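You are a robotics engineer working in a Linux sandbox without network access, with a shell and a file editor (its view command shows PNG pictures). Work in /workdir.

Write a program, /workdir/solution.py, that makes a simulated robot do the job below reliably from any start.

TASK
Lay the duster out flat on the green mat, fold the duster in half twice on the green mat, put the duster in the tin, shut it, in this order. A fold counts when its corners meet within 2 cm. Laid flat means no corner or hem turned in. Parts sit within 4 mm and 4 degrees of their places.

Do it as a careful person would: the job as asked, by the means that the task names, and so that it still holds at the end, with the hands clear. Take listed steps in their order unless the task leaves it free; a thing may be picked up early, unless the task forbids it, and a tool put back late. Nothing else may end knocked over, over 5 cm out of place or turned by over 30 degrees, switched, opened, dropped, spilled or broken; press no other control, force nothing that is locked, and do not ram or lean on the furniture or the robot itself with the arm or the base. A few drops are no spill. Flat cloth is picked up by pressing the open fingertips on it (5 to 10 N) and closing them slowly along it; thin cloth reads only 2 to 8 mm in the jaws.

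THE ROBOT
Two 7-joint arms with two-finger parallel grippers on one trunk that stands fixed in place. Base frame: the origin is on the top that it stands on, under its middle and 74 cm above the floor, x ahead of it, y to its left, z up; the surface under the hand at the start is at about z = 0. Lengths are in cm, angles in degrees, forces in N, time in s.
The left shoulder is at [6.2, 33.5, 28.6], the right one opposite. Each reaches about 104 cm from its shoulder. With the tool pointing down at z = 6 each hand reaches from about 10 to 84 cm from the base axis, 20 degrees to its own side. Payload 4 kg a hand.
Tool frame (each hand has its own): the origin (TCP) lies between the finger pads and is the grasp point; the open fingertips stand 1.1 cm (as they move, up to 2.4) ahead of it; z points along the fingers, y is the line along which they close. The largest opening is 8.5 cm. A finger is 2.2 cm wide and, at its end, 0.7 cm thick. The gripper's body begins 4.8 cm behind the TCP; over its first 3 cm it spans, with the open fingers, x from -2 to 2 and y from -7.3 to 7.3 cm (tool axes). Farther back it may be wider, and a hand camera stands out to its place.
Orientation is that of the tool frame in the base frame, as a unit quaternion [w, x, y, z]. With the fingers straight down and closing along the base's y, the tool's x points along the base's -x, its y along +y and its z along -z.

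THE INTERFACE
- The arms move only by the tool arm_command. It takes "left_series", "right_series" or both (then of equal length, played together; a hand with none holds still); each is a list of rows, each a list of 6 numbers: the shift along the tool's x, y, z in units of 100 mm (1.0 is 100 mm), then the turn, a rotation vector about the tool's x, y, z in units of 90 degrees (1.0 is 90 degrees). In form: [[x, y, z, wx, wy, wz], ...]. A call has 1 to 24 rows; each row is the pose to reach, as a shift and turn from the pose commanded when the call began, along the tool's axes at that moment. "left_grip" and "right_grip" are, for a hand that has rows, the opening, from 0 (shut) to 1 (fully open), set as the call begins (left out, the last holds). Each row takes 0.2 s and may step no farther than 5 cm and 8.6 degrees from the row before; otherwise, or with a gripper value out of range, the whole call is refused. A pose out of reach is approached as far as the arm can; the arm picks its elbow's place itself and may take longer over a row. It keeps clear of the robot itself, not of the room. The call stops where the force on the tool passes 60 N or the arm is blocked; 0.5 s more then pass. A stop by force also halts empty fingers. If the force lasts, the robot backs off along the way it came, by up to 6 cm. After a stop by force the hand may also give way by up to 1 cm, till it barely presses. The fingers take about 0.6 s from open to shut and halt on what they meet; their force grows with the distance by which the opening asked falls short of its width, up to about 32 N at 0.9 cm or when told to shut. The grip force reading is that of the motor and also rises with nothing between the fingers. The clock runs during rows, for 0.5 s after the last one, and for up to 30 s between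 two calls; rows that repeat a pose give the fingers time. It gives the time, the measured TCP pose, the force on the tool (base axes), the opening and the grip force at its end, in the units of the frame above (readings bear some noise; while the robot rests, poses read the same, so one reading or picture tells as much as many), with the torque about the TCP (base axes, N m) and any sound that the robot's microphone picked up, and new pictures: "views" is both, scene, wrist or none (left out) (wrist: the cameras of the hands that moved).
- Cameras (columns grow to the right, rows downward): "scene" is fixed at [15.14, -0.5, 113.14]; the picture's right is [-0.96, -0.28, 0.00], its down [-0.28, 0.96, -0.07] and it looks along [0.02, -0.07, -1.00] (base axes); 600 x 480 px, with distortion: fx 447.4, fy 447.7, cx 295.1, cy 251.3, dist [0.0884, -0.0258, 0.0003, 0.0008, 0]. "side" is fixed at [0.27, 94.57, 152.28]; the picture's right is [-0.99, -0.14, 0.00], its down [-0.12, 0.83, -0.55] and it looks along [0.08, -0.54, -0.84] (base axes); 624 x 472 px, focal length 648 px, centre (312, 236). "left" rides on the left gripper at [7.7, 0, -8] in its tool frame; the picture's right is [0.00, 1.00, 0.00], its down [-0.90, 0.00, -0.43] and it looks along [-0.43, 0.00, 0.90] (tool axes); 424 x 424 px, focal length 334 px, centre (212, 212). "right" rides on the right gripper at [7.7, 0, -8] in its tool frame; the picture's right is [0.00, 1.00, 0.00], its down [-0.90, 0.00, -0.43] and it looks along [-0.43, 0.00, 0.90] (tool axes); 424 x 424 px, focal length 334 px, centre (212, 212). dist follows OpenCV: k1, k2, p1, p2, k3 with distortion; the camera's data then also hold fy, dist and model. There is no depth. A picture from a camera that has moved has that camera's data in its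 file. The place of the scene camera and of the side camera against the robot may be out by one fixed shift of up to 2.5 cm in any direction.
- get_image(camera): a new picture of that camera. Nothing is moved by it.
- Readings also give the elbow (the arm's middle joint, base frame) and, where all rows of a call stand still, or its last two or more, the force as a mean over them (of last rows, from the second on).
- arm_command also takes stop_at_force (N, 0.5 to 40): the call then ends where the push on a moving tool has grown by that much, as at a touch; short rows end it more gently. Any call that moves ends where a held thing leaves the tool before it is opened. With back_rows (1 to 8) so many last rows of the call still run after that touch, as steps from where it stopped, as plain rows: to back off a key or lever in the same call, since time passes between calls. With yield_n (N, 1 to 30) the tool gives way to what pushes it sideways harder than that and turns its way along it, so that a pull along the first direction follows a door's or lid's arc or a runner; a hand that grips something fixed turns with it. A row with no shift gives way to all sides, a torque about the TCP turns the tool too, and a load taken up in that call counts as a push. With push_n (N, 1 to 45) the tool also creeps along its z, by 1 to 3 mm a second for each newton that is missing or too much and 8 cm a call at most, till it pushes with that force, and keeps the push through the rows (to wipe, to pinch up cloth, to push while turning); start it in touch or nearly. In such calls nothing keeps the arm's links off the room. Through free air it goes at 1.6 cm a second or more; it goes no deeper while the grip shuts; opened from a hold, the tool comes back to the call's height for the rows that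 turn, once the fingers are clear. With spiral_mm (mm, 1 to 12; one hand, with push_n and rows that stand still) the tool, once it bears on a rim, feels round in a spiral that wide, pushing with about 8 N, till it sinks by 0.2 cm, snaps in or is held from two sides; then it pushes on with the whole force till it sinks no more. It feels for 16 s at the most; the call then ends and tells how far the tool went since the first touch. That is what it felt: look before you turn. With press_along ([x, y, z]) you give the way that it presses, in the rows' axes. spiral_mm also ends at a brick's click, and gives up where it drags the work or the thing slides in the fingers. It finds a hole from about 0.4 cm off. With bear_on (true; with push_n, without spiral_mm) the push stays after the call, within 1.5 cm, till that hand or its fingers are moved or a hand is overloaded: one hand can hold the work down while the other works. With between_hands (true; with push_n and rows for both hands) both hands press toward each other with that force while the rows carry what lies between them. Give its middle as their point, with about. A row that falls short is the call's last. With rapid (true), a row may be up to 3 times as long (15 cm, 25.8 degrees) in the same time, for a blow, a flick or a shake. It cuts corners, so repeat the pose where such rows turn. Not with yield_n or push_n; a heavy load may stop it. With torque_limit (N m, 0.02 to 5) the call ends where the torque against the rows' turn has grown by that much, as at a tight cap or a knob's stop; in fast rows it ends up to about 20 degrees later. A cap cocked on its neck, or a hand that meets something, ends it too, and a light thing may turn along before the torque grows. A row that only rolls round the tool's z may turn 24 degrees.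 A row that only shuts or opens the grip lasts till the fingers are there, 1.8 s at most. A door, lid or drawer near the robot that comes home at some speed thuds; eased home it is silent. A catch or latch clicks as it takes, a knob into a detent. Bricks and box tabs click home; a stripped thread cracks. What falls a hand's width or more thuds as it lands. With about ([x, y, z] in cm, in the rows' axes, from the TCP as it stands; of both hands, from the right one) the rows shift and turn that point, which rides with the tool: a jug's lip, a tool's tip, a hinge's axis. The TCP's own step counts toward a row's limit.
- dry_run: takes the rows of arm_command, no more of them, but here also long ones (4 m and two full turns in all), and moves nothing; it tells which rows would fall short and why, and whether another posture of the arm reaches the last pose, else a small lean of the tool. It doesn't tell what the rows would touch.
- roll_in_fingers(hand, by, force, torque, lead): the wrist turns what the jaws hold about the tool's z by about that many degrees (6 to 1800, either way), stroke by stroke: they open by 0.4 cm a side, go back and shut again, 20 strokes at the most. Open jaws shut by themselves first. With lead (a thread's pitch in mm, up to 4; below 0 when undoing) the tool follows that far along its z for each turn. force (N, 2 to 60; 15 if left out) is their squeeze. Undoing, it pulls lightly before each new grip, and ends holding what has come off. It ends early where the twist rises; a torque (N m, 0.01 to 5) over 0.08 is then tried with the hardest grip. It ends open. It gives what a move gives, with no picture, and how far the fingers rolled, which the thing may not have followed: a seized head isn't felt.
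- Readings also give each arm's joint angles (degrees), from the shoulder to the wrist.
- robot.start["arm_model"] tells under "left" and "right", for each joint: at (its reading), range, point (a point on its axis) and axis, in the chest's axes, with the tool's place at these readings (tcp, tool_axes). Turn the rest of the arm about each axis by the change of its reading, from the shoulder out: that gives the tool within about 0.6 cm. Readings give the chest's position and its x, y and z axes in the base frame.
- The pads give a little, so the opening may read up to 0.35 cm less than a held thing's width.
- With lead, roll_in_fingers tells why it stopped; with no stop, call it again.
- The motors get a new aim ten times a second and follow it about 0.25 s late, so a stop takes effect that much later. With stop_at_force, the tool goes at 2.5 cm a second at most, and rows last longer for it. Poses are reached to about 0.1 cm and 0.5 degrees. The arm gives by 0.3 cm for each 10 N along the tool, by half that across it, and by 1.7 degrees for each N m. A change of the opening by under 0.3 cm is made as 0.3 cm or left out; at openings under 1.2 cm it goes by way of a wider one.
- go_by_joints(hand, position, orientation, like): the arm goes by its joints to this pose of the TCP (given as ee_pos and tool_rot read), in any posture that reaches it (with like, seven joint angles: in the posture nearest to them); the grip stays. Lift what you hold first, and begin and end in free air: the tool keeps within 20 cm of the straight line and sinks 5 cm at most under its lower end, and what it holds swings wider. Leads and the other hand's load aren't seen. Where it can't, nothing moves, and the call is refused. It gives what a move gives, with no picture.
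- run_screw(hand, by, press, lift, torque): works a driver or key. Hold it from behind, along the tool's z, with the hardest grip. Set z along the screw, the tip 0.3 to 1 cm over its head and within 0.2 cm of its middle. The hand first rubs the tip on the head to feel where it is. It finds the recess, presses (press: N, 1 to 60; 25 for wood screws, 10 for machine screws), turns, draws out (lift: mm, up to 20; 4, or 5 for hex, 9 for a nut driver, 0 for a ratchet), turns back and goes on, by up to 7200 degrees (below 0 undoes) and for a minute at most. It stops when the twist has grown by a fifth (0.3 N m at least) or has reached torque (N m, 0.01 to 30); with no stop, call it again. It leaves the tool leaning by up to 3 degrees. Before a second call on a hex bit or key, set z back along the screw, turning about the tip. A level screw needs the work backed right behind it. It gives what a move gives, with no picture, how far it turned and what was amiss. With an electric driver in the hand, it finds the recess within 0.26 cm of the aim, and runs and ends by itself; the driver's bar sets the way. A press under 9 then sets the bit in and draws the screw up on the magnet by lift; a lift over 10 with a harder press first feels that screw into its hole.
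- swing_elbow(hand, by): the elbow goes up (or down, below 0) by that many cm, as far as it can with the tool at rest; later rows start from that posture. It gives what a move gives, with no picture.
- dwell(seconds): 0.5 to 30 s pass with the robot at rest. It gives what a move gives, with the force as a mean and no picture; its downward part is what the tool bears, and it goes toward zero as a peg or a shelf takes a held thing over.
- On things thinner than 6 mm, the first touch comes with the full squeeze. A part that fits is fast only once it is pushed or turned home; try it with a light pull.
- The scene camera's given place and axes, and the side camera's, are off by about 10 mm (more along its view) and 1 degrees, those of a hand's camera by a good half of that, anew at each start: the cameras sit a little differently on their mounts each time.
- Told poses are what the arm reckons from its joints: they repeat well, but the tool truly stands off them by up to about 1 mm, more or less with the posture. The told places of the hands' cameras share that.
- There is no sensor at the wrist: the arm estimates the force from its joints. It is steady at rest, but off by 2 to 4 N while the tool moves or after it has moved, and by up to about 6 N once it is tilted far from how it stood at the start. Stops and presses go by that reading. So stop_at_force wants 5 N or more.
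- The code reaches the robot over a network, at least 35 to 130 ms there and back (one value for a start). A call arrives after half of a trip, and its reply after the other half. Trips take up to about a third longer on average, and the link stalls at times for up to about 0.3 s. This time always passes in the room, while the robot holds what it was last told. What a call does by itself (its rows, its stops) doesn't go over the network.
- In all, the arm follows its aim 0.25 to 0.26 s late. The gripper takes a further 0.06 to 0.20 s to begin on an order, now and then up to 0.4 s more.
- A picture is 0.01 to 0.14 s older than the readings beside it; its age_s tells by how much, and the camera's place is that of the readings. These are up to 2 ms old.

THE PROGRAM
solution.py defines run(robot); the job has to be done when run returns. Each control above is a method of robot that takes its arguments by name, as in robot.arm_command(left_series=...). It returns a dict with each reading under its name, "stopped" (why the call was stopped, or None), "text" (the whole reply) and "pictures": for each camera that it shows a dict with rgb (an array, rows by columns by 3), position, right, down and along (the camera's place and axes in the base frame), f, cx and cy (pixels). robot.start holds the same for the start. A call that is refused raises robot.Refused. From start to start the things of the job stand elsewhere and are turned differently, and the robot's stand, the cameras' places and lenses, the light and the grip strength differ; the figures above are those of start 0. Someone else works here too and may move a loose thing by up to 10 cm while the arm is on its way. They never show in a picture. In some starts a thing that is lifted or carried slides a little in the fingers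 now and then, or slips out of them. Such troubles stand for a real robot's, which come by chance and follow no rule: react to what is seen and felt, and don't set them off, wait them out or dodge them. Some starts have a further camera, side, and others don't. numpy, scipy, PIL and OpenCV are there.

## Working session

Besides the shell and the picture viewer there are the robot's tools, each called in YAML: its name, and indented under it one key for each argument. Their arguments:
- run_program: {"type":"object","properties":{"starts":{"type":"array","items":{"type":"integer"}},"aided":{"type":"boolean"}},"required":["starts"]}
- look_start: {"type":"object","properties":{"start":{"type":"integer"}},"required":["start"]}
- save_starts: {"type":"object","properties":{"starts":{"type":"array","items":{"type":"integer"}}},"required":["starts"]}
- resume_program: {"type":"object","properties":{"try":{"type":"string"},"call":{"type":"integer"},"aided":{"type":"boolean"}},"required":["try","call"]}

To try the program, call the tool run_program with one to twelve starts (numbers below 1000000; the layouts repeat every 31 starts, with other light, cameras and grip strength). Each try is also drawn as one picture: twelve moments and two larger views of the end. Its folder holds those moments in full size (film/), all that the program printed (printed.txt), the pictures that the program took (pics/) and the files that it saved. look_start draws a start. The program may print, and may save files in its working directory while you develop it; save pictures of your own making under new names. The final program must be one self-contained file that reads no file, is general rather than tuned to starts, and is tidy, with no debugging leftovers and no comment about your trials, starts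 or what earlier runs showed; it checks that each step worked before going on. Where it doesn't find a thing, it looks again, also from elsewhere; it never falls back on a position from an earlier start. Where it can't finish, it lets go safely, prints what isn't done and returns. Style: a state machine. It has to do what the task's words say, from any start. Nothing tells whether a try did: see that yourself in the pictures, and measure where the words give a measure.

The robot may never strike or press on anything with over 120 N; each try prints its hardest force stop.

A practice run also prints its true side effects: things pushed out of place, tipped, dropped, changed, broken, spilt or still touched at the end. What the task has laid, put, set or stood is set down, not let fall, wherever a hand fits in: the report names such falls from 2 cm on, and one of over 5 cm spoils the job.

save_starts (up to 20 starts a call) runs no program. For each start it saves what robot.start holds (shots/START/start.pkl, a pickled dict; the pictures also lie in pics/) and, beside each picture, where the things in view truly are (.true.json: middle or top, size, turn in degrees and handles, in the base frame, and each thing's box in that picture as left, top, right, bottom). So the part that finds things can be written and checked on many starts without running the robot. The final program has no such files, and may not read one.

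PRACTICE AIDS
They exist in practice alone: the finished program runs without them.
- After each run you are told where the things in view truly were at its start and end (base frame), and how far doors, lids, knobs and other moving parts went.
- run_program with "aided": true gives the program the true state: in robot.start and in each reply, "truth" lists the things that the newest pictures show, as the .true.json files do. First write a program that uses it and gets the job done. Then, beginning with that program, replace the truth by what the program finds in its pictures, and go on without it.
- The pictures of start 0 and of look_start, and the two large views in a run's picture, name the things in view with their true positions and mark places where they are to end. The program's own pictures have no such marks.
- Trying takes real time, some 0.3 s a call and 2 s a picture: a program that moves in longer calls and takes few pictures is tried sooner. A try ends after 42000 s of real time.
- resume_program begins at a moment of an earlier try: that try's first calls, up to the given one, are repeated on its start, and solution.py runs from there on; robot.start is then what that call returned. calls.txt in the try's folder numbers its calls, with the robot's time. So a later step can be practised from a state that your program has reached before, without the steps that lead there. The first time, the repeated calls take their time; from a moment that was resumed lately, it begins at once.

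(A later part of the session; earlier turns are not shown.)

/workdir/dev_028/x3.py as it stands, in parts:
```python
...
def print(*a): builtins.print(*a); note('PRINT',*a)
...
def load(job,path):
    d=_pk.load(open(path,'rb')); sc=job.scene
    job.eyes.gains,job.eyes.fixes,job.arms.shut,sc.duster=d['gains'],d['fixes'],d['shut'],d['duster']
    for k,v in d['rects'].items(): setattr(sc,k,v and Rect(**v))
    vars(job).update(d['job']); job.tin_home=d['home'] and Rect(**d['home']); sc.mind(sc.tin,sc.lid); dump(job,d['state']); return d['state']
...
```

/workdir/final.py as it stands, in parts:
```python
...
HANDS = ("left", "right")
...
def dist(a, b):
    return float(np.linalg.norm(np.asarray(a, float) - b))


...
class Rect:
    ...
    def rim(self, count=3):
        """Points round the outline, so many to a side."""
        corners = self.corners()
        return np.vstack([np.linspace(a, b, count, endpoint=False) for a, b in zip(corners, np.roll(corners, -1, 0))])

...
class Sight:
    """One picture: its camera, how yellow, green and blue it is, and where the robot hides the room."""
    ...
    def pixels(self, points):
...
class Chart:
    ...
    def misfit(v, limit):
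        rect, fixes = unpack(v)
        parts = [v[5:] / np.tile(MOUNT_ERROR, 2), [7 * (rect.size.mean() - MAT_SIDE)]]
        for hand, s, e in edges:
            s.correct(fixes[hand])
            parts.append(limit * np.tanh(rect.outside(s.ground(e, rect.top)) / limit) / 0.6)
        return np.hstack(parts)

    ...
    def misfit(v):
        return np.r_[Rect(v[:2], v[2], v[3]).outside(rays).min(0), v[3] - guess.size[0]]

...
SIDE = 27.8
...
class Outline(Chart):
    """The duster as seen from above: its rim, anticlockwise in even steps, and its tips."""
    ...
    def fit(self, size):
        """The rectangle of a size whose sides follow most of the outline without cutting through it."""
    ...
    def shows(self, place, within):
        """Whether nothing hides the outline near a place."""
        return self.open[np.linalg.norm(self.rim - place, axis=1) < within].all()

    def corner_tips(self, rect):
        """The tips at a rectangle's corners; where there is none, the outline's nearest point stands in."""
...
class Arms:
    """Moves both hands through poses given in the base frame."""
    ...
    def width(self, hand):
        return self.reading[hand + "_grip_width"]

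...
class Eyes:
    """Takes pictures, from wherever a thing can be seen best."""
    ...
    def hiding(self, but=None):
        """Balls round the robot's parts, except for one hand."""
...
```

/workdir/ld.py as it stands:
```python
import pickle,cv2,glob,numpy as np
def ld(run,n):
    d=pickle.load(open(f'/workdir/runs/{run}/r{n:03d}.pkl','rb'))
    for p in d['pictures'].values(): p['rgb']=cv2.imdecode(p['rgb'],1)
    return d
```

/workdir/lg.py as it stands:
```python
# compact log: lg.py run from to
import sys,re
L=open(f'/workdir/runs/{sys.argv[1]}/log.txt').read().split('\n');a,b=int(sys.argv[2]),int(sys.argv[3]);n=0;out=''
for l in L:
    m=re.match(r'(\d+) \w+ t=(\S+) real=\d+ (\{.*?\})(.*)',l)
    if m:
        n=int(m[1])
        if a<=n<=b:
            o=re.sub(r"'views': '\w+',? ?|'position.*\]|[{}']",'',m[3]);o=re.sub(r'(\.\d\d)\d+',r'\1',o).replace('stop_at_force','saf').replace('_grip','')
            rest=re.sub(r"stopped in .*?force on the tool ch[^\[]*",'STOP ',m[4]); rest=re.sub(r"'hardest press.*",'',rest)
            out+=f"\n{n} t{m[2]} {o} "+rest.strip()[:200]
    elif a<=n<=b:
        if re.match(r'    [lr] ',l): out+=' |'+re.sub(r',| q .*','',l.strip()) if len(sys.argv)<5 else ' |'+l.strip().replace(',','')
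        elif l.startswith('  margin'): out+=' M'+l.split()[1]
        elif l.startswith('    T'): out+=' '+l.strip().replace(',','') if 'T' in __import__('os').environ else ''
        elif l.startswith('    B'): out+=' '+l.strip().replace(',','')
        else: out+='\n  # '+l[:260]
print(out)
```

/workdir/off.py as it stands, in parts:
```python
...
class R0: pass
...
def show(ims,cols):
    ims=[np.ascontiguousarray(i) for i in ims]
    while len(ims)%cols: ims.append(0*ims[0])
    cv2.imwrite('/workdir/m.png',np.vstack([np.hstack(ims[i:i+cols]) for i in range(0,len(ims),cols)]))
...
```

```bash
cd /workdir && grep -h "^>> tug\|resting_place\|^== misfit\|^>> [A-F]$" runs/029_start13/log.txt | cut -c1-220; grep -h "  T " runs/029_start13/log.txt | sed -n '30p;60p' | cut -c1-200; cat off.py | head -40; cat dev/fake.py | head -90
```

```text
== misfit [R([5.41, -13.41] 32.0 [27.8, 27.8] t0.0)] -> [12.44 1.38]
== misfit [R([29.38, 18.33] 4.8 [27.8, 27.8] t0.0)] -> [8.60 0.17]
>> F
== misfit [R([24.55, 10.91] 13.3 [27.8, 27.8] t0.0)] -> [1.28 0.00]
>> tug [. R([24.55, 10.91] 13.3 [27.8, 27.8] t0.0) [Tip([34.8, 27.3] 238 q0.92) Tip([8.6, 21.3] 328 q0.13) Tip([15.3, -4.6] 418 q0.99) Tip([41.1, 1.0] 508 q1.01)]]
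== resting_place [R([24.55, 10.91] 13.3 [27.8, 27.8] t0.0) R([15.1, 16.86] 0.0 [36.6, 37.6] t0.2)] -> R([15.51, 15.95] 19.5 [27.8, 27.8] t0.0)
== misfit [R([14.93, 14.35] 12.1 [27.8, 27.8] t0.0)] -> [4.29 0.17]
>> tug [. R([14.93, 14.35] 12.1 [27.8, 27.8] t0.0) [Tip([25.4, 30.7] 237 q0.93) Tip([-1.5, 25.2] 327 q0.88) Tip([8.5, 0.2] 417 q0.00) Tip([31.3, 4.0] 507 q0.99)]]
== resting_place [R([14.93, 14.35] 12.1 [27.8, 27.8] t0.0) R([15.1, 16.86] 0.0 [36.6, 37.6] t0.2)] -> R([16.62, 15.85] 13.4 [27.8, 27.8] t0.0)
== misfit [R([16.05, 15.71] 101.5 [27.8, 27.8] t0.0)] -> [3.03 0.19]
>> C
== misfit [R([16.46, 15.71] 8.7 [27.8, 27.8] t0.0)] -> [2.95 0.17]
>> tug [. R([16.46, 15.71] 8.7 [27.8, 27.8] t0.0) [Tip([27.9, 31.6] 234 q0.96) Tip([0.6, 26.6] 324 q0.82) Tip([8.2, 0.1] 414 q0.99) Tip([32.2, 5.2] 504 q0.02)]]
== resting_place [R([16.46, 15.71] 8.7 [27.8, 27.8] t0.0) R([15.1, 16.86] 0.0 [36.6, 37.6] t0.2)] -> R([15.53, 15.95] 19.4 [27.8, 27.8] t0.0)
== misfit [R([17.13, 16.06] 12.8 [27.8, 27.8] t0.0)] -> [2.23 0.11]
>> tug [. R([17.13, 16.06] 12.8 [27.8, 27.8] t0.0) [Tip([27.9, 31.6] 238 q0.96) Tip([0.7, 26.4] 328 q0.88) Tip([6.7, -0.5] 418 q0.00) Tip([32.8, 5.3] 508 q0.07)]]
== resting_place [R([17.13, 16.06] 12.8 [27.8, 27.8] t0.0) R([15.1, 16.86] 0.0 [36.6, 37.6] t0.2)] -> R([15.49, 15.95] 19.6 [27.8, 27.8] t0.0)
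== misfit [R([15.35, 15.34] 105.4 [27.8, 27.8] t0.0)] -> [1.61 0.07]
>> A
== misfit [R([16.23, 16.69] 107.6 [27.8, 27.8] t0.0)] -> [2.72 0.48]
>> tug [. R([16.23, 16.69] 107.6 [27.8, 27.8] t0.0) [Tip([-0.7, 25.8] 333 q0.98) Tip([7.2, -0.6] 423 q0.00) Tip([31.9, 6.7] 513 q0.02) Tip([24.0, 31.8] 603 q0.02)]]
== resting_place [R([16.23, 16.69] 107.6 [27.8, 27.8] t0.0) R([15.1, 16.86] 0.0 [36.6, 37.6] t0.2)] -> R([15.53, 15.95] 109.4 [27.8, 27.8] t0.0)
== misfit [R([16.42, 16.61] 16.6 [27.8, 27.8] t0.0)] -> [2.14 0.22]
>> tug [. R([16.42, 16.61] 16.6 [27.8, 27.8] t0.0) [Tip([26.6, 31.9] 242 q0.20) Tip([-0.6, 25.8] 332 q0.93) Tip([7.2, -0.4] 422 q0.00) Tip([32.8, 7.4] 512 q0.05)]]
== resting_place [R([16.42, 16.61] 16.6 [27.8, 27.8] t0.0) R([15.1, 16.86] 0.0 [36.6, 37.6] t0.2)] -> R([15.49, 15.95] 19.6 [27.8, 27.8] t0.0)
== misfit [R([15.57, 16.87] 20.6 [27.8, 27.8] t0.0)] -> [1.75 0.07]
>> D
    T [[31.3, 4.0, 0.3], [25.3, 30.6, 0.5], [-1.2, 25.3, 0.4], [8.8, 0.1, 0.4]] top 2.6 open 0.88 
    T [[32.8, 7.3, 1.3], [25.7, 31.5, 0.3], [-0.3, 25.9, 0.6], [7.1, -0.5, 0.4]] top 1.9 open 0.97 
import glob,re,sys,time
from ld import *
exec(''.join(open(f'/workdir/dev/{n}.py').read() for n in ('core','sight','cloth','arms','eyes')))
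class R0: pass
def nums(run): return sorted(int(f[-7:-4]) for f in glob.glob(f'/workdir/runs/{run}/r*.pkl'))
def replay(run,fixes=None,only=None):
    r=R0(); r.start=ld(run,0); a=Arms(r); e=Eyes(r,a); out={}
    if fixes: e.fixes.update(fixes)
    if r.start['time']>1:
        import pickle; e.gains=pickle.load(open(f'/workdir/cal{run.split("start")[1]}.pkl','rb'))[0]
    for n in nums(run)[1:]:
        if only and n not in only: continue
        d=ld(run,n)
        if 'left_ee_pos' in d: a.reading=d
        for c,p in d['pictures'].items():
            s=Sight(p,e.gains[c],e.fixes[c],e.hiding(c),a.width(c) if c in HANDS else None); s.rgb=p['rgb']; s.cam=c; s.truth={t['name']:t for t in d.get('truth',[])}; s.n=n
            out[n,c]=s
    return out,{t['name']:t for t in r.start.get('truth',[])}
def calib(run):
    S,T=replay(run); L=list(S.values())
    ch=Chart([L[2],L[5]],'green',(15,15),40,0.4).keep_largest(1.5); m0=bounding(ch.rim,0.2)
    mat,fx=calibrate([(s.cam,s) for s in L[1:8]],m0)
    for s in L[1:]: s.correct(fx[s.cam])
    return L,T
def topdown(s,ch,z=0.3):
    at=s.pixels(np.dstack([ch.xy,np.full(ch.xy.shape[:2],z)])).astype(np.float32)
    return cv2.remap(s.rgb[:,:,::-1],at,None,cv2.INTER_CUBIC)
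def px(ch,p): return tuple(int(v) for v in np.round((np.asarray(p)[:2]-ch.origin)/ch.cell))
def show(ims,cols):
    ims=[np.ascontiguousarray(i) for i in ims]
    while len(ims)%cols: ims.append(0*ims[0])
    cv2.imwrite('/workdir/m.png',np.vstack([np.hstack(ims[i:i+cols]) for i in range(0,len(ims),cols)]))
def upright(im): return np.ascontiguousarray(im.transpose(1,0,2)[::-1,::-1])
def draw(s,o,c=None,label='',size=530):
    im=upright(topdown(s,o)); k=size/len(im); im=cv2.resize(im,(size,size),interpolation=cv2.INTER_CUBIC)
    P=lambda p:tuple(int(v) for v in (size-(np.asarray(p)[:2]-o.origin)/o.cell*k-k/2)[::-1])
    for p,op in zip(o.rim[::3],o.open[::3]): cv2.circle(im,P(p),0,(255,0,0) if op else (0,0,255),-1)
    if c is not None:
        for i,p in enumerate(c): cv2.circle(im,P(p),2,(255,255,255),-1);cv2.putText(im,str(i),P(p),0,.45,(255,255,255),1)
    for t in o.tips:
# kinematic stand-in for the robot with a crude renderer, to check plans offline:  fake.py LAYOUT
import numpy as np,pickle,copy,sys,cv2,json,time
from scipy.spatial.transform import Rotation as Rot
class Fake:
    class Refused(Exception): pass
    def __init__(s,n,S,flat=None):
        s.S=S; start=pickle.load(open(f'/workdir/shots/{n}/start.pkl','rb')); T={t['name']:t for t in json.load(open(f'/workdir/shots/{n}/pics/000_scene.true.json'))['things']}
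        s.pics=start['pictures']; s.r={k:v for k,v in start.items() if k not in('pictures','arm_model')}; s.r.update(stopped=None,text=''); s.t=0
        s.tin=S.Rect(T['tin']['centre'],T['tin']['yaw'],18.6,5); s.lid=S.Rect(T['tin lid']['centre'],T['tin lid']['yaw'],18.8,1.5)
        c=np.array(T['duster']['own_corners'])[:,:2]; d=c[3]-c[2]; d/=np.linalg.norm(d); n_=np.array([d[1],-d[0]]); m=(c[2]+c[3])/2
        s.poly=np.array([c[2],c[2]+6*(d+n_),m+7*n_,c[3]+6*(n_-d),c[3],c[3]-6*(n_+d),m-8*n_,c[2]+6*(d-n_)]); s.own=[6,7,0,4]
        if flat: s.poly=S.Rect(flat[:2],flat[2],flat[3:5]).corners(); s.own=[0,1,2,3]
        s.rng=np.random.default_rng(n); s.held={}; s.start=s.reply(['scene','left','right'])
    def picture(s,c):
        S=s.S; p=dict(s.pics[c])
        if c in S.HANDS:
            P,R=s.tcp(c); p.update(position=(P+R@[7.7,0,-8]).tolist(),right=R[:,1].tolist(),down=(R@[-.9026,0,-.4305]).tolist(),along=(R@[-.4305,0,.9026]).tolist())
        p.pop('dist',None); H,W=p['rgb'].shape[:2]; v,u=np.indices((H,W)); A=np.array([p['right'],p['down'],p['along']])
        ray=np.dstack([(u-p['cx'])/p['f'],(v-p['cy'])/p.get('fy',p['f']),np.ones((H,W))])@A; o=np.array(p['position'])
        g=lambda z:o[:2]+ray[...,:2]*((z-o[2])/np.minimum(ray[...,2:],-1e-3))
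        im=np.full((H,W,3),150,np.uint8); im[S.Rect((15,17),0,(36.6,37.6)).outside(g(.2))<0]=(40,100,65)
        for z in(0,2.5,5): im[s.tin.outside(g(z))<0]=(30,50,105)
        G=np.zeros((1400,1400),np.uint8); cv2.fillPoly(G,[np.int32((s.poly+60)*10)],1); q=np.clip((g(.3)+60)*10+.5,0,1399).astype(int); im[(G[q[...,1],q[...,0]]>0)&((s.tin.outside(g(5))<-.5)|(s.tin.outside(s.poly.mean(0))>0))]=(170,130,20)
        for z in(s.lid.top-1.5,s.lid.top): im[s.lid.outside(g(z))<0]=(30,50,105)
        im[np.linalg.norm(g(s.lid.top+1.2)-s.lid.centre,axis=-1)<1.4]=160
        p['rgb']=im; return p
    def tcp(s,h): w,x,y,z=s.r[h+'_tool_rot']; return np.array(s.r[h+'_ee_pos']),Rot.from_quat([x,y,z,w]).as_matrix()
    def where(s,h): a=s.S.Arms.__new__(s.S.Arms); a.reading=s.r; return a.where(h)
    def reply(s,cams):
        s.r['time']=round(s.t,1)
        return dict(copy.deepcopy(s.r),pictures={c:s.picture(c) for c in cams},truth=[dict(name='duster',centre=s.poly.mean(0).tolist(),own_corners=np.c_[s.poly[s.own],[.3]*4].round(1).tolist(),top_z=1,lies_open=.5),dict(name='tin',top=0)]+[dict(name=k,centre=b.centre.round(2).tolist(),yaw=b.yaw,tilt=0) for k,b in(('tin',s.tin),('tin lid',s.lid))] if cams else [])
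    def _set(s,h,p,R):
        S=s.S; x,y,z,w=Rot.from_matrix(R).as_quat(); s.r[h+'_ee_pos']=p.round(2).tolist(); s.r[h+'_tool_rot']=[w,x,y,z]
        q,e,_=S.posture(h,s.where(h)); s.r[h+'_joint angles']=(q[0]*S.MIRROR[h]).tolist(); s.r[h+'_elbow']=e[0].tolist()
    def arm_command(s,**k):
        S=s.S; s.top=0; s.r['stopped']=None; hs=[h for h in S.HANDS if h+'_series' in k]; old={h:s.where(h) for h in hs}
        for h in hs:
            rows=np.array(k[h+'_series']); p,R=s.tcp(h); z=np.vstack([np.zeros(6),rows]); m=3 if k.get('rapid') else 1
            Q=Rot.from_rotvec(z[:,3:]*90,degrees=True); w=old[h]
            if len(rows)>24 or np.linalg.norm(np.diff(z[:,:3],axis=0),axis=1).max()>.5*m or np.degrees((Q[:-1].inv()*Q[1:]).magnitude()).max()>8.6*m: raise s.Refused('step')
            if h+'_grip' in k:
                s.r[h+'_grip_width']=k[h+'_grip']*8.5
                if k[h+'_grip']>.05: s.held.pop(h,None)
                elif h not in s.held:
                    if w[2]<1.2 and cv2.pointPolygonTest(np.float32(s.poly),tuple(map(float,w[:2])),True)>-.5: s.held[h]='poly'
                    elif np.linalg.norm(w[:2]-s.lid.centre)<1.5: s.held[h]='lid'
                    elif abs(s.tin.outside(w[:2]))<1.5: s.held[h]='tin'
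                if h in s.held: s.r[h+'_grip_width']=dict(poly=.22,tin=.4,lid=2.5)[s.held[h]]
            for r in rows: s._set(h,p+R@r[:3]*10,R@Rot.from_rotvec(r[3:]*90,degrees=True).as_matrix()); s.top=max(s.top,s.where(h)[2])
            floor={'tin':2.2,'lid':1.7+4.3*(S.dist(s.where(h)[:2],s.tin.centre)<3)}.get(s.held.get(h),.3)
            if 'stop_at_force' in k and s.where(h)[2]<floor: p,R=s.tcp(h); s._set(h,p+[0,0,floor-s.where(h)[2]],R); s.r['stopped']='force'
            if 'push_n' in k and h not in s.held and S.dist(old[h][:2],s.where(h)[:2])>.5:
                w=s.where(h); t=np.radians(w[3]-old[h][3]); s.poly=(s.poly-old[h][:2])@np.array([[np.cos(t),np.sin(t)],[-np.sin(t),np.cos(t)]])+w[:2]
        cloth=[h for h in s.held if s.held[h]=='poly']
        if len(cloth)==2 and len(hs)==2:
            a,b=s.where('left'),s.where('right'); m=(a+b)[:2]/2; d=(a-b)[:2]/S.dist(a[:2],b[:2]); n=np.array([d[1],-d[0]]); mv=m-(old['left']+old['right'])[:2]/2
            if abs(mv@n)>2: s.dirn=n*np.sign(mv@n)
            if max(a[2],b[2])>1.9 and abs(mv@n)>0: s.high=max(s.top,getattr(s,'high',0))
            wide=S.dist(a[:2],b[:2])>17; rnd=lambda k:s.rng.normal(size=2)*k
            if a[2]<3.8 and getattr(s,'high',0)>8:
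                if s.high>28: r=S.Rect(m-8.1*s.dirn+rnd(1),S.heading(d)+rnd(3)[0],28)
                elif wide: r=S.Rect(m-5.2*s.dirn+rnd(.5),S.heading(d)+rnd(1.5)[0],(28,14.2))
                elif s.high>18: r=S.Rect(s.tin.centre,s.tin.yaw,14.2)
                else: r=S.Rect(m-1.2*s.dirn,S.heading(d),14.2)
                s.poly=r.corners(); s.own=[0,1,2,3]; s.high=0
        else:
            for h in hs:
                if h in s.held:
                    w=s.where(h); t=np.radians(w[3]-old[h][3]); R=np.array([[np.cos(t),np.sin(t)],[-np.sin(t),np.cos(t)]])
                    if s.held[h]=='poly':
                        if len(cloth)==1 and S.dist(w[:2],old[h][:2])>12:
                            u=S.unit(-95+s.rng.normal()*8); v=np.array([-u[1],u[0]]); c=w[:2]
                            u=S.unit(-108+s.rng.normal()*5); v=np.array([-u[1],u[0]]); s.poly=np.array([c-2*u,c+8*u-4*v,c+22*u-9*v,c+36*u,c+20*u+16*v,c+14*u+10*v,c+9*u+5*v]); s.own=[0,2,3,4]
                    else:
                        b=getattr(s,s.held[h]); b.centre=(b.centre-old[h][:2])@R+w[:2]; b.yaw+=np.degrees(t)
                        if s.held[h]=='lid': b.top+=w[2]-old[h][2]
        s.t+=len(rows)*.2+.6; v=k.get('views','none')
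        return s.reply((hs if v in('wrist','both') else [])+(['scene'] if v in('scene','both') else []))
    def go_by_joints(s,hand,position,orientation,like):
        w,x,y,z=orientation; s.r[hand+'_joint angles']=like; s._set(hand,np.array(position),Rot.from_quat([x,y,z,w]).as_matrix()); return s.reply([])
    def dwell(s,seconds): s.t+=seconds; return s.reply([])
    def get_image(s,camera): r=s.reply([camera]); return dict(time=None,pictures=r['pictures'],text='',truth=r['truth'])
if __name__=='__main__':
    import os; sys.path.insert(0,'/workdir'); import solution as S
    n=int(sys.argv[1]); d=f'/workdir/runs/fake_start{n}'; os.system(f'rm -rf {d}; mkdir -p {d}'); os.chdir(d)
    f=Fake(n%31,S,[float(v) for v in sys.argv[2:]]); t=time.process_time(); S.run(f); print('sim',round(f.t),'cpu',round(time.process_time()-t))
```

```bash
cd /workdir && cat > t13.py <<'E'
from off import *
import pickle,os
def looks(run):
    st=pickle.load(open(sorted(glob.glob(f'runs/{run}/state*.pk'))[-1],'rb')); n=0; pics=[]
    for l in open(f'runs/{run}/log.txt'):
        m=re.match(r'(\d+) \w+ t=',l)
        if m:
            n=int(m[1])
            if "'wrist'" in l: pics.append(n)
        if l.startswith('STATE'): pics=[]
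        if l.startswith('== find_duster'):
            S=[]
            for k in pics[-3:]:
                d=ld(run,k); r=R0(); r.start=d; a=Arms(r); e=Eyes.__new__(Eyes); e.arms=a; c=[k for k in d['pictures'] if k in HANDS][0]; p=d['pictures'][c]
                s=Sight(p,st['gains'][c],st['fixes'][c],e.hiding(c),a.width(c)); s.rgb=p['rgb']; S.append(s)
            t={t['name']:t for t in d.get('truth',[])}.get('duster')
            yield pics[-1],S,t
if __name__=='__main__':
  rows=[];ims=[]
  for run in sorted(glob.glob('runs/029_start*')):
    run=run[5:]
    for n,S,t in looks(run):
        if not t or t['lies_open']<0.92: continue
        o=Outline(S,t['centre'][:2],30); sh=o.fit((SIDE,SIDE)); tips=o.corner_tips(sh); P=np.array([x.place for x in tips])
        bulge=max(-cv2.pointPolygonTest(np.float32(P),tuple(map(float,p)),True) for p in o.rim[o.open][::3])
        C=np.array(t['own_corners']); d=lambda P:np.array([dist(P[0][:2],P[2][:2]),dist(P[1][:2],P[3][:2])])
        sides=np.linalg.norm(P-np.roll(P,1,0),axis=1)
        rows.append((t['lies_open'],f"{run[9:]}.{n} sh {o.area/SIDE**2:.3f} short {o.misfit(sh)[0]:.1f} bulge {bulge:.1f} diag {np.sort(d(P)).round(1)} side {sides.min():.1f} true {np.sort(d(C)).round(1)} z{C[:,2].max()} top {t['top_z']} shows {sum(o.shows(p,2) for p in P)}"))
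  for r in sorted(rows)[::-1]: print(*r)
E
python3 t13.py
```

```text
0.99 21.103 sh 0.970 short 1.5 bulge 1.5 diag [37.5 38.2] side 25.8 true [35.9 37.9] z1.4 top 1.6 shows 4
0.99 11.217 sh 0.964 short 1.2 bulge 0.7 diag [37.8 38.2] side 26.1 true [37.1 38.1] z1.3 top 1.6 shows 3
0.99 11.203 sh 0.966 short 1.3 bulge 0.6 diag [37.1 38.8] side 26.1 true [36.  38.7] z1.4 top 1.6 shows 3
0.98 7.98 sh 0.957 short 2.5 bulge 1.9 diag [36.1 38.9] side 24.2 true [33.9 38.9] z1.2 top 2.2 shows 4
0.98 16.104 sh 0.969 short 1.6 bulge 2.4 diag [37.7 37.7] side 23.8 true [36.5 36.8] z0.5 top 1.9 shows 4
0.98 12.92 sh 0.965 short 1.5 bulge 1.4 diag [36.4 38.6] side 25.3 true [37.3 37.4] z1.8 top 1.8 shows 3
0.97 7.85 sh 0.959 short 1.6 bulge 2.1 diag [36.6 38.9] side 24.9 true [34.7 38.5] z1.6 top 2.2 shows 4
0.97 21.85 sh 0.947 short 2.0 bulge 1.5 diag [36.4 38.6] side 25.2 true [35.3 38.5] z1.5 top 1.5 shows 4
0.97 20.119 sh 0.948 short 2.1 bulge 1.5 diag [35.9 38.9] side 25.6 true [34.7 38.8] z0.6 top 1.8 shows 3
0.97 13.99 sh 0.948 short 1.3 bulge 0.5 diag [37.4 38.4] side 26.5 true [37.6 38.4] z0.7 top 1.4 shows 4
0.97 13.256 sh 0.956 short 1.7 bulge 1.1 diag [38.  38.1] side 26.0 true [37.6 37.8] z0.8 top 1.6 shows 4
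0.97 13.240 sh 0.959 short 2.1 bulge 1.5 diag [37.7 38.1] side 25.3 true [37. 38.] z1.3 top 1.9 shows 3
0.97 13.174 sh 0.957 short 2.2 bulge 0.4 diag [38.4 38.5] side 26.7 true [38.1 38.8] z1.4 top 1.6 shows 3
0.97 12.119 sh 0.957 short 1.2 bulge 0.9 diag [37.7 38.3] side 26.5 true [36.5 38.1] z1.8 top 1.8 shows 3
0.97 12.106 sh 0.955 short 1.3 bulge 0.9 diag [36.9 38. ] side 26.1 true [36.9 36.9] z1.8 top 1.8 shows 3
0.97 11.251 sh 0.590 short 9.3 bulge 3.2 diag [28.4 32.1] side 18.7 true [37.8 38.3] z1.7 top 1.7 shows 3
0.96 16.113 sh 0.961 short 1.1 bulge 0.7 diag [37.8 39.1] side 26.6 true [37.5 38.8] z0.5 top 1.6 shows 4
0.96 13.186 sh 0.945 short 1.6 bulge 0.5 diag [37.5 39.1] side 26.4 true [37.7 38.7] z1.1 top 1.7 shows 3
0.95 7.111 sh 0.929 short 2.0 bulge 1.1 diag [37.2 37.9] side 25.8 true [35.9 37.7] z1.2 top 2.3 shows 3
0.95 18.142 sh 0.928 short 2.6 bulge 2.3 diag [32.4 38.3] side 24.4 true [26.7 38.4] z1.4 top 1.9 shows 3
0.95 11.190 sh 0.942 short 2.4 bulge 1.0 diag [36.5 38. ] side 24.6 true [35. 38.] z1.3 top 2.2 shows 3
0.94 18.119 sh 0.930 short 2.9 bulge 2.0 diag [32.4 39. ] side 24.5 true [27.1 39.1] z1.3 top 1.8 shows 3
0.94 13.280 sh 0.921 short 2.5 bulge 1.2 diag [37.5 37.7] side 25.5 true [37.3 37.5] z1.5 top 2.7 shows 4
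0.94 13.226 sh 0.929 short 2.7 bulge 2.1 diag [36.6 37.8] side 25.5 true [36. 38.] z1.2 top 2.4 shows 3
0.94 13.119 sh 0.939 short 3.0 bulge 0.8 diag [37.1 39. ] side 24.3 true [36.7 38.6] z0.6 top 1.8 shows 4
0.94 12.160 sh 0.938 short 2.9 bulge 1.1 diag [36.5 38.9] side 23.8 true [33.6 38.5] z0.8 top 2.1 shows 4
0.94 11.110 sh 0.919 short 2.6 bulge 1.5 diag [36.2 38.2] side 24.5 true [34.8 38.4] z2.0 top 2.3 shows 3
0.93 22.167 sh 0.923 short 2.5 bulge 0.5 diag [37.5 37.5] side 25.0 true [36.4 37.6] z2.3 top 2.3 shows 3
0.93 21.94 sh 0.921 short 2.5 bulge 1.3 diag [35.5 38.7] side 25.3 true [35.4 38.4] z1.4 top 1.9 shows 4
0.93 16.95 sh 0.925 short 3.2 bulge 2.4 diag [35.6 36.2] side 24.2 true [33.7 34. ] z0.6 top 2.3 shows 4
0.93 11.87 sh 0.900 short 3.0 bulge 1.8 diag [34.7 38.5] side 24.5 true [33.4 37.9] z2.7 top 2.7 shows 4
0.93 10.130 sh 0.917 short 2.0 bulge 1.7 diag [36.3 36.8] side 25.4 true [36.3 37.4] z1.0 top 1.7 shows 4
0.92 22.91 sh 0.904 short 3.0 bulge 1.8 diag [35.5 37.9] side 24.7 true [33.7 37.5] z0.3 top 2.8 shows 4
0.92 22.113 sh 0.893 short 3.1 bulge 1.6 diag [35.3 38.2] side 24.0 true [32.2 38.2] z0.3 top 1.8 shows 3
0.92 18.128 sh 0.910 short 3.4 bulge 2.1 diag [31.1 38.9] side 24.0 true [25.6 39.1] z1.7 top 2.0 shows 3
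0.92 13.161 sh 0.904 short 3.0 bulge 0.6 diag [37.1 38.2] side 24.4 true [37.2 38.1] z1.4 top 2.4 shows 4
0.92 12.171 sh 0.915 short 2.9 bulge 0.7 diag [36.9 37.8] side 24.4 true [34.5 37.7] z0.8 top 2.1 shows 3
0.92 11.96 sh 0.908 short 2.2 bulge 1.9 diag [35.  38.8] side 24.6 true [34.4 38.7] z2.1 top 2.1 shows 4
```

```bash
cd /workdir && cat > t14.py <<'E'
from t13 import *
ims=[]
for a in sys.argv[1:]:
    run,ns=a.split(':'); ns=[int(x) for x in ns.split(',')]
    for n,S,t in looks(run):
        if n not in ns: continue
        C=np.array(t['own_corners']); s=S[-1]
        for i,c in enumerate(C):
            u,v=s.pixels(np.array([[c[0],c[1],0.3]]))[0]
            M=np.float32([[4,0,120-4*u],[0,4,120-4*v]]); im=cv2.warpAffine(s.rgb[:,:,::-1],M,(240,240),flags=cv2.INTER_CUBIC)
            U,V=s.pixels(c[None])[0]; cv2.circle(im,(int(120+4*(U-u)),int(120+4*(V-v))),2,(255,255,255),-1)
            cv2.putText(im,f'{run[9:]}.{n} c{i} z{c[2]} r{dist(c[:2],t["centre"][:2]):.1f}',(3,14),0,.5,(0,0,255),1); ims.append(im)
show(ims,8)
E
python3 t14.py 029_start21:85,103 029_start11:203,217 029_start12:92,106 029_start7:85,98 029_start13:99,174
```

```text
(no output)
```

View /workdir/m.png

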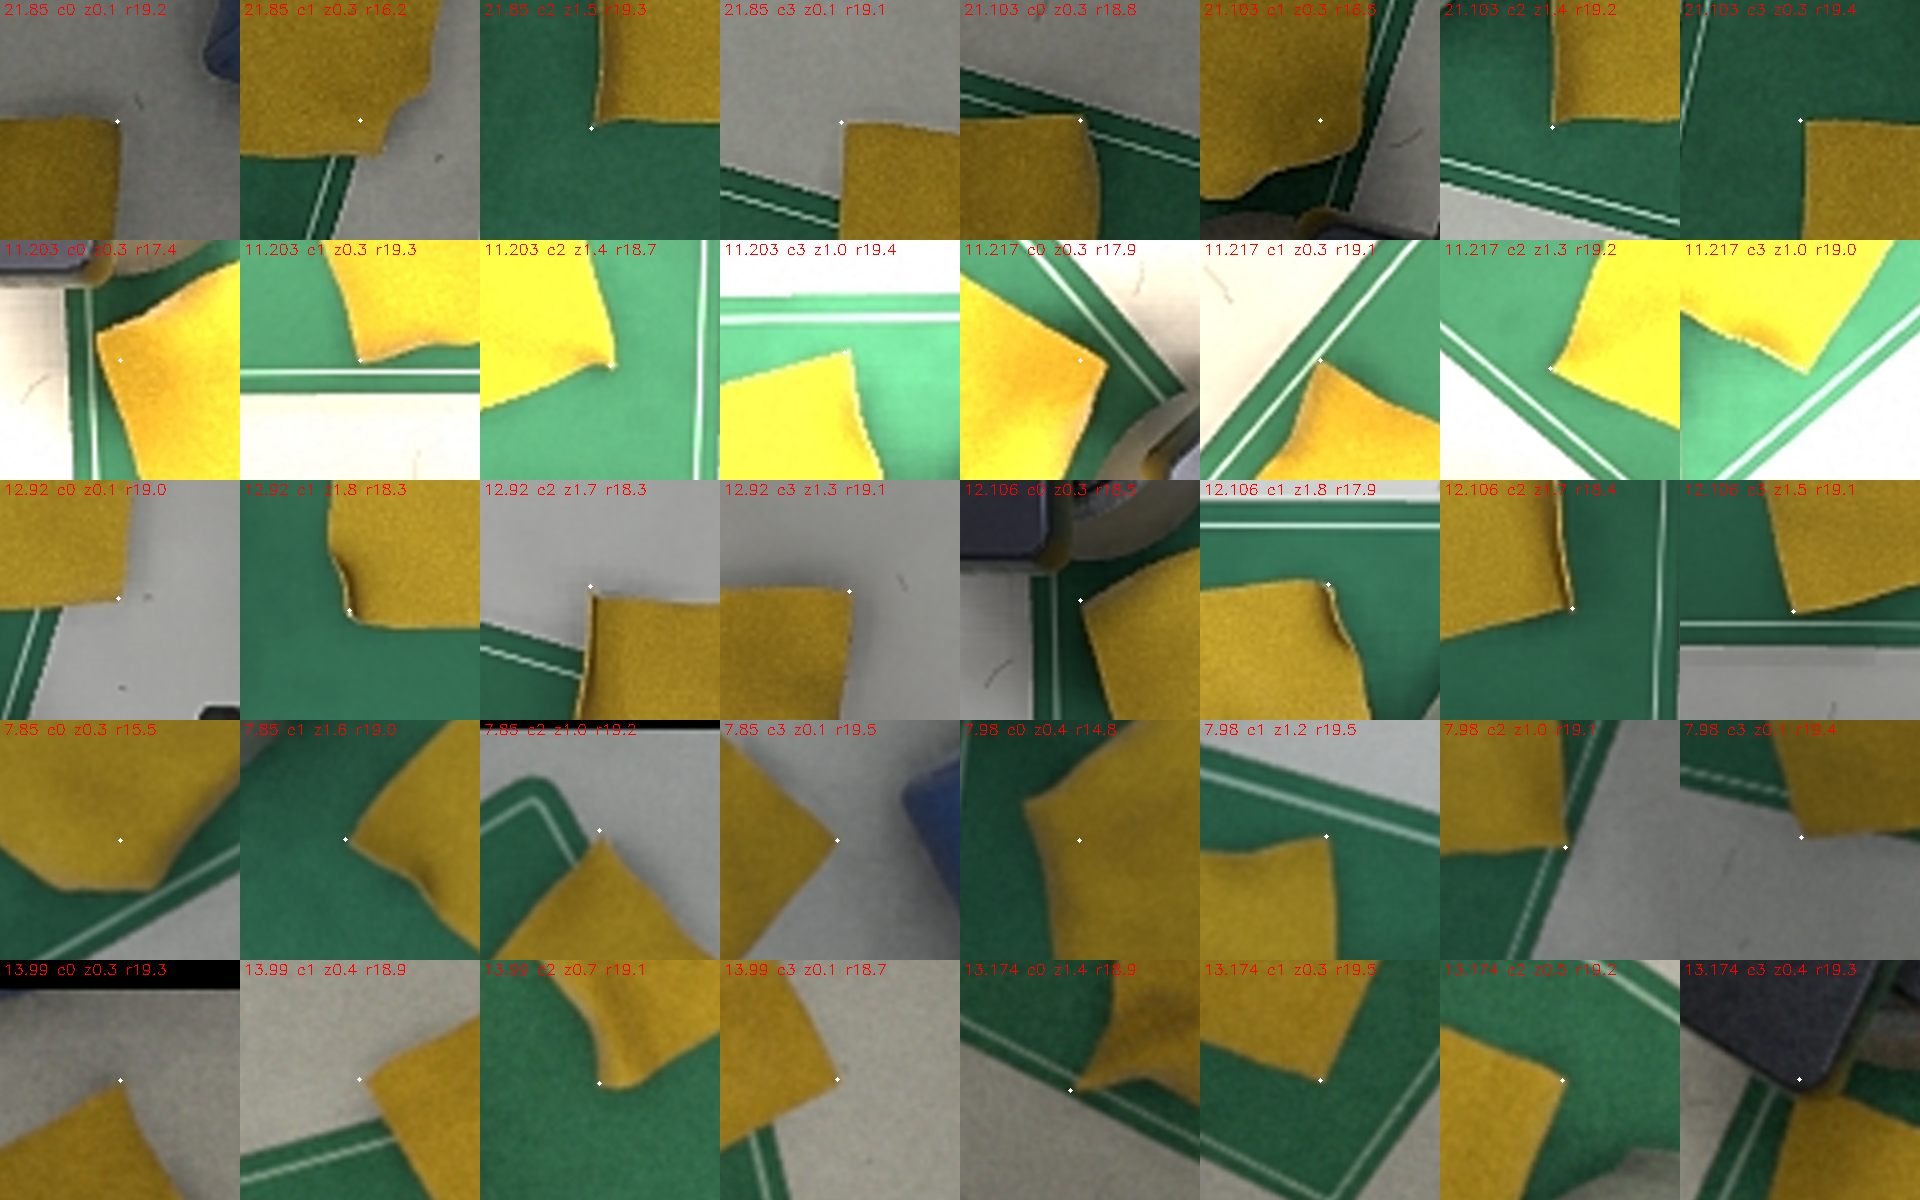

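```bash
cd /workdir && for s in 3 5; do T=1 python3 lg.py 028_start$s 180 225 q | grep -v "#" | grep " T " | cut -c1-250 | sed 's/B tin.*T /T /' | cut -c1-220 | tail -12; echo; done; cat sub.py
```

```text
182 t402.5   |r [20.79 25.52 13.63] F [-0.8 0.6 0.0] w 2.0 0.0 q [95 51 40 68 -32 70 8] e [4 0 55] T [[6.6 -1.4 0.3] [32.8 7.2 0.8] [24.6 33.0 1.1] [-1.6 24.4 1.7]] top 1.7 open 1.0 B tin [54.2 -9.5 2.5] 90.0 0 B tin lid
191 t415.0   |r [13.17 11.55 37.85] F [-0.9 1.2 -2.0] w 8.52 0.2 q [86 6 -1 91 10 66 -30] e [7 -29 70] T [[6.7 -1.4 0.3] [32.8 7.5 0.9] [24.4 33.5 1.0] [-1.6 24.4 1.6]] top 1.6 open 1.0 B tin [54.2 -9.5 2.5] 90.0 0 B tin
193 t419.7   |r [20.58 14.58 37.83] F [-0.3 0.3 -0.7] w 8.52 0.0 q [53 29 -16 59 -12 95 97] e [19 -17 65] T [[6.7 -1.4 0.3] [32.8 7.5 0.9] [24.4 33.5 1.0] [-1.6 24.4 1.6]] top 1.6 open 1.0 B tin [54.2 -9.5 2.5] 90.0 0 B 
196 t427.9   |r [17.75 13.9 39.05] F [0.8 1.5 -0.2] w 8.52 0.1 q [96 29 32 56 -8 102 -113] e [5 -12 65] T [[6.7 -1.4 0.3] [32.8 7.5 0.9] [24.4 33.5 1.0] [-1.6 24.4 1.6]] top 1.6 open 1.0 B tin [54.2 -9.5 2.5] 90.0 0 B ti
198 t431.5   |r [-0.26 10.98 13.62] F [0.9 1.4 -1.7] w 3.64 0.0 q [105 30 12 102 -10 50 -70] e [1 -13 65] T [[6.7 -1.4 0.3] [32.8 7.5 0.9] [24.4 33.5 1.0] [-1.6 24.4 1.6]] top 1.6 open 1.0 B tin [54.2 -9.5 2.5] 90.0 0 B 
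208 t449.6   |l [31.67 21.34 13.67] F [-0.2 0.0 1.3] w 3.56 0.1 q [-10 19 -39 126 14 42 124] e [19 36 68] T [[5.8 0.1 0.4] [32.3 7.3 1.0] [23.9 33.5 0.9] [-1.6 22.9 1.5]] top 2.5 open 0.96 B tin [54.2 -9.5 2.5] 90.0 0 B 
215 t460.5   |l [28.23 23.05 17.22] F [-0.3 0.1 -1.0] w 0.24 33.1 q [-8 9 -37 128 9 50 95] e [12 34 70] |r [13.06 5.33 17.35] F [-1.6 1.6 -0.7] w 0.24 32.6 q [79 19 4 111 -8 48 -21] e [9 -20 68] T [[12.1 3.4 2.5] [30.3 2
216 t466.3   |l [30.46 25.87 3.08] F [0.2 -0.7 2.0] w 0.24 32.2 q [-7 44 -25 119 14 46 62] e [35 37 59] |r [30.34 2.64 2.93] F [0.1 0.4 -0.2] w 0.2 32.6 q [40 50 -6 92 -15 57 56] e [31 -13 56] T [[16.9 0.5 0.7] [17.3 28.
217 t467.7 left: 0.27, right: 0.27  |l [30.44 25.87 3.09] F [0.0 -0.7 1.8] w 2.32 0.1 q [-7 44 -25 119 14 46 62] e [35 37 59] |r [30.28 2.65 3.03] F [-0.4 0.3 0.6] w 2.32 0.0 q [40 50 -6 92 -15 58 56] e [31 -13 56] T [[1
218 t469.1   |l [30.51 25.93 13.04] F [-0.9 -0.8 2.6] w 2.32 0.0 q [-11 31 -30 115 8 62 66] e [27 38 65] |r [30.33 2.69 13.05] F [2.4 0.5 -1.0] w 2.32 0.1 q [40 40 -6 88 -14 70 52] e [27 -16 61] T [[16.9 0.5 0.7] [17.2 2
222 t481.3   |r [24.58 9.11 37.93] F [-1.0 2.6 -1.5] w 8.48 0.0 q [51 8 -9 88 -10 67 32] e [10 -29 70] T [[16.9 0.5 0.7] [17.2 28.0 0.3] [17.0 28.1 1.4] [17.3 0.5 1.8]] top 1.8 open 0.49 B tin [54.2 -9.5 2.5] 90.0 0 B ti
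224 t486.9   |r [21.66 4.77 13.61] F [0.2 1.4 0.1] w 5.8 0.0 q [47 30 -28 106 16 50 141] e [21 -18 65] T [[16.9 0.5 0.7] [17.2 28.0 0.3] [17.0 28.1 1.4] [17.3 0.5 1.8]] top 1.8 open 0.49 B tin [54.2 -9.5 2.5] 90.0 0 B ti

191 t389.2   |r [10.5 17.25 37.78] F [-0.6 -2.2 -0.2] w 8.51 0.1 q [108 32 25 55 7 99 -100] e [0 -11 64] T [[8.4 -1.8 0.3] [-1.7 23.7 0.5] [23.9 33.3 0.4] [33.8 7.9 0.4]] top 1.2 open 0.99 B tin [52.9 -8.4 2.5] -12.0 0 B
193 t393.2   |r [10.43 1.26 13.93] F [-1.1 0.4 0.0] w 2.0 0.1 q [74 34 4 100 -15 70 -20] e [13 -11 64] T [[8.4 -1.8 0.3] [-1.7 23.7 0.5] [23.9 33.3 0.4] [33.8 7.9 0.4]] top 1.2 open 0.99 B tin [52.9 -8.4 2.5] -12.0 0 B t
200 t404.9   |r [10.26 15.96 37.89] F [-1.7 -1.9 -0.2] w 8.48 0.0 q [108 26 18 64 12 92 -91] e [1 -15 66] T [[7.7 -1.9 0.3] [-1.7 23.7 0.5] [23.9 33.3 0.4] [33.4 7.7 0.6]] top 1.2 open 0.99 B tin [52.9 -8.4 2.5] -12.0 0 
202 t409.4   |r [17.13 10.65 37.83] F [-0.8 -0.3 0.2] w 8.48 0.0 q [70 6 3 90 -13 68 41] e [8 -29 70] T [[7.7 -1.9 0.3] [-1.7 23.7 0.5] [23.9 33.3 0.4] [33.4 7.7 0.6]] top 1.2 open 0.99 B tin [52.9 -8.4 2.5] -12.0 0 B ti
204 t414.1   |r [13.17 13.94 39.0] F [-0.6 -0.7 -0.2] w 8.48 0.0 q [72 28 -10 56 -2 102 128] e [12 -15 66] T [[7.7 -1.9 0.3] [-1.7 23.7 0.5] [23.9 33.3 0.4] [33.4 7.7 0.6]] top 1.2 open 0.99 B tin [52.9 -8.4 2.5] -12.0 0
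207 t421.2   |r [2.47 10.56 13.64] F [-0.4 -0.2 0.8] w 3.6 0.0 q [113 31 28 103 -20 52 -54] e [-2 -13 65] T [[7.7 -1.9 0.3] [-1.7 23.7 0.5] [23.9 33.3 0.4] [33.4 7.7 0.6]] top 1.2 open 0.99 B tin [52.9 -8.4 2.5] -12.0 0 
211 t426.2   |r [10.87 14.27 37.88] F [0.2 -1.8 0.2] w 8.51 0.0 q [124 21 43 75 5 82 -70] e [-2 -20 68] T [[7.7 -1.9 0.3] [-1.7 23.7 0.5] [23.9 33.3 0.4] [33.4 7.7 0.6]] top 1.2 open 0.99 B tin [52.9 -8.4 2.5] -12.0 0 B 
213 t430.8   |r [18.32 11.09 37.82] F [-0.3 -0.7 -0.9] w 8.51 0.1 q [84 11 27 86 -23 76 65] e [7 -25 70] T [[7.7 -1.9 0.3] [-1.7 23.7 0.5] [23.9 33.3 0.4] [33.4 7.7 0.6]] top 1.2 open 0.99 B tin [52.9 -8.4 2.5] -12.0 0 B
215 t435.0   |r [13.13 13.92 39.0] F [-0.6 -0.5 -0.3] w 8.51 0.1 q [83 27 11 57 -10 103 136] e [9 -14 66] T [[7.7 -1.9 0.3] [-1.7 23.7 0.5] [23.9 33.3 0.4] [33.4 7.7 0.6]] top 1.2 open 0.99 B tin [52.9 -8.4 2.5] -12.0 0 
218 t442.2   |r [2.34 10.57 13.72] F [-0.4 -0.5 0.7] w 3.65 0.1 q [125 35 48 104 -33 57 -42] e [-8 -12 63] T [[7.7 -1.9 0.3] [-1.7 23.7 0.5] [23.9 33.3 0.4] [33.4 7.7 0.6]] top 1.2 open 0.99 B tin [52.9 -8.4 2.5] -12.0 0
222 t446.8   |r [10.86 14.17 37.84] F [-1.3 -2.4 -0.7] w 8.48 0.1 q [137 27 67 76 -7 82 -60] e [-8 -19 66] T [[7.7 -1.9 0.3] [-1.7 23.7 0.5] [23.9 33.3 0.4] [33.4 7.7 0.6]] top 1.2 open 0.99 B tin [52.9 -8.4 2.5] -12.0 0
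224 t451.4   |r [18.28 11.15 37.88] F [-0.3 0.1 -0.1] w 8.48 0.1 q [96 12 42 86 -27 78 69] e [6 -24 70] T [[7.7 -1.9 0.3] [-1.7 23.7 0.5] [23.9 33.3 0.4] [33.4 7.7 0.6]] top 1.2 open 0.99 B tin [52.9 -8.4 2.5] -12.0 0 B 

def sub(f,a,b):
    f='/workdir/dev/'+f+'.py'; s=open(f).read(); assert s.count(a)==1,(f,a,s.count(a)); open(f,'w').write(s.replace(a,b))
def cut(f,a,b,new):
    f='/workdir/dev/'+f+'.py'; s=open(f).read(); assert s.count(a)==1,(f,a,s.count(a)); i=s.index(a); j=s.index(b,i+1) if b else len(s); open(f,'w').write(s[:i]+new+s[j:])
```

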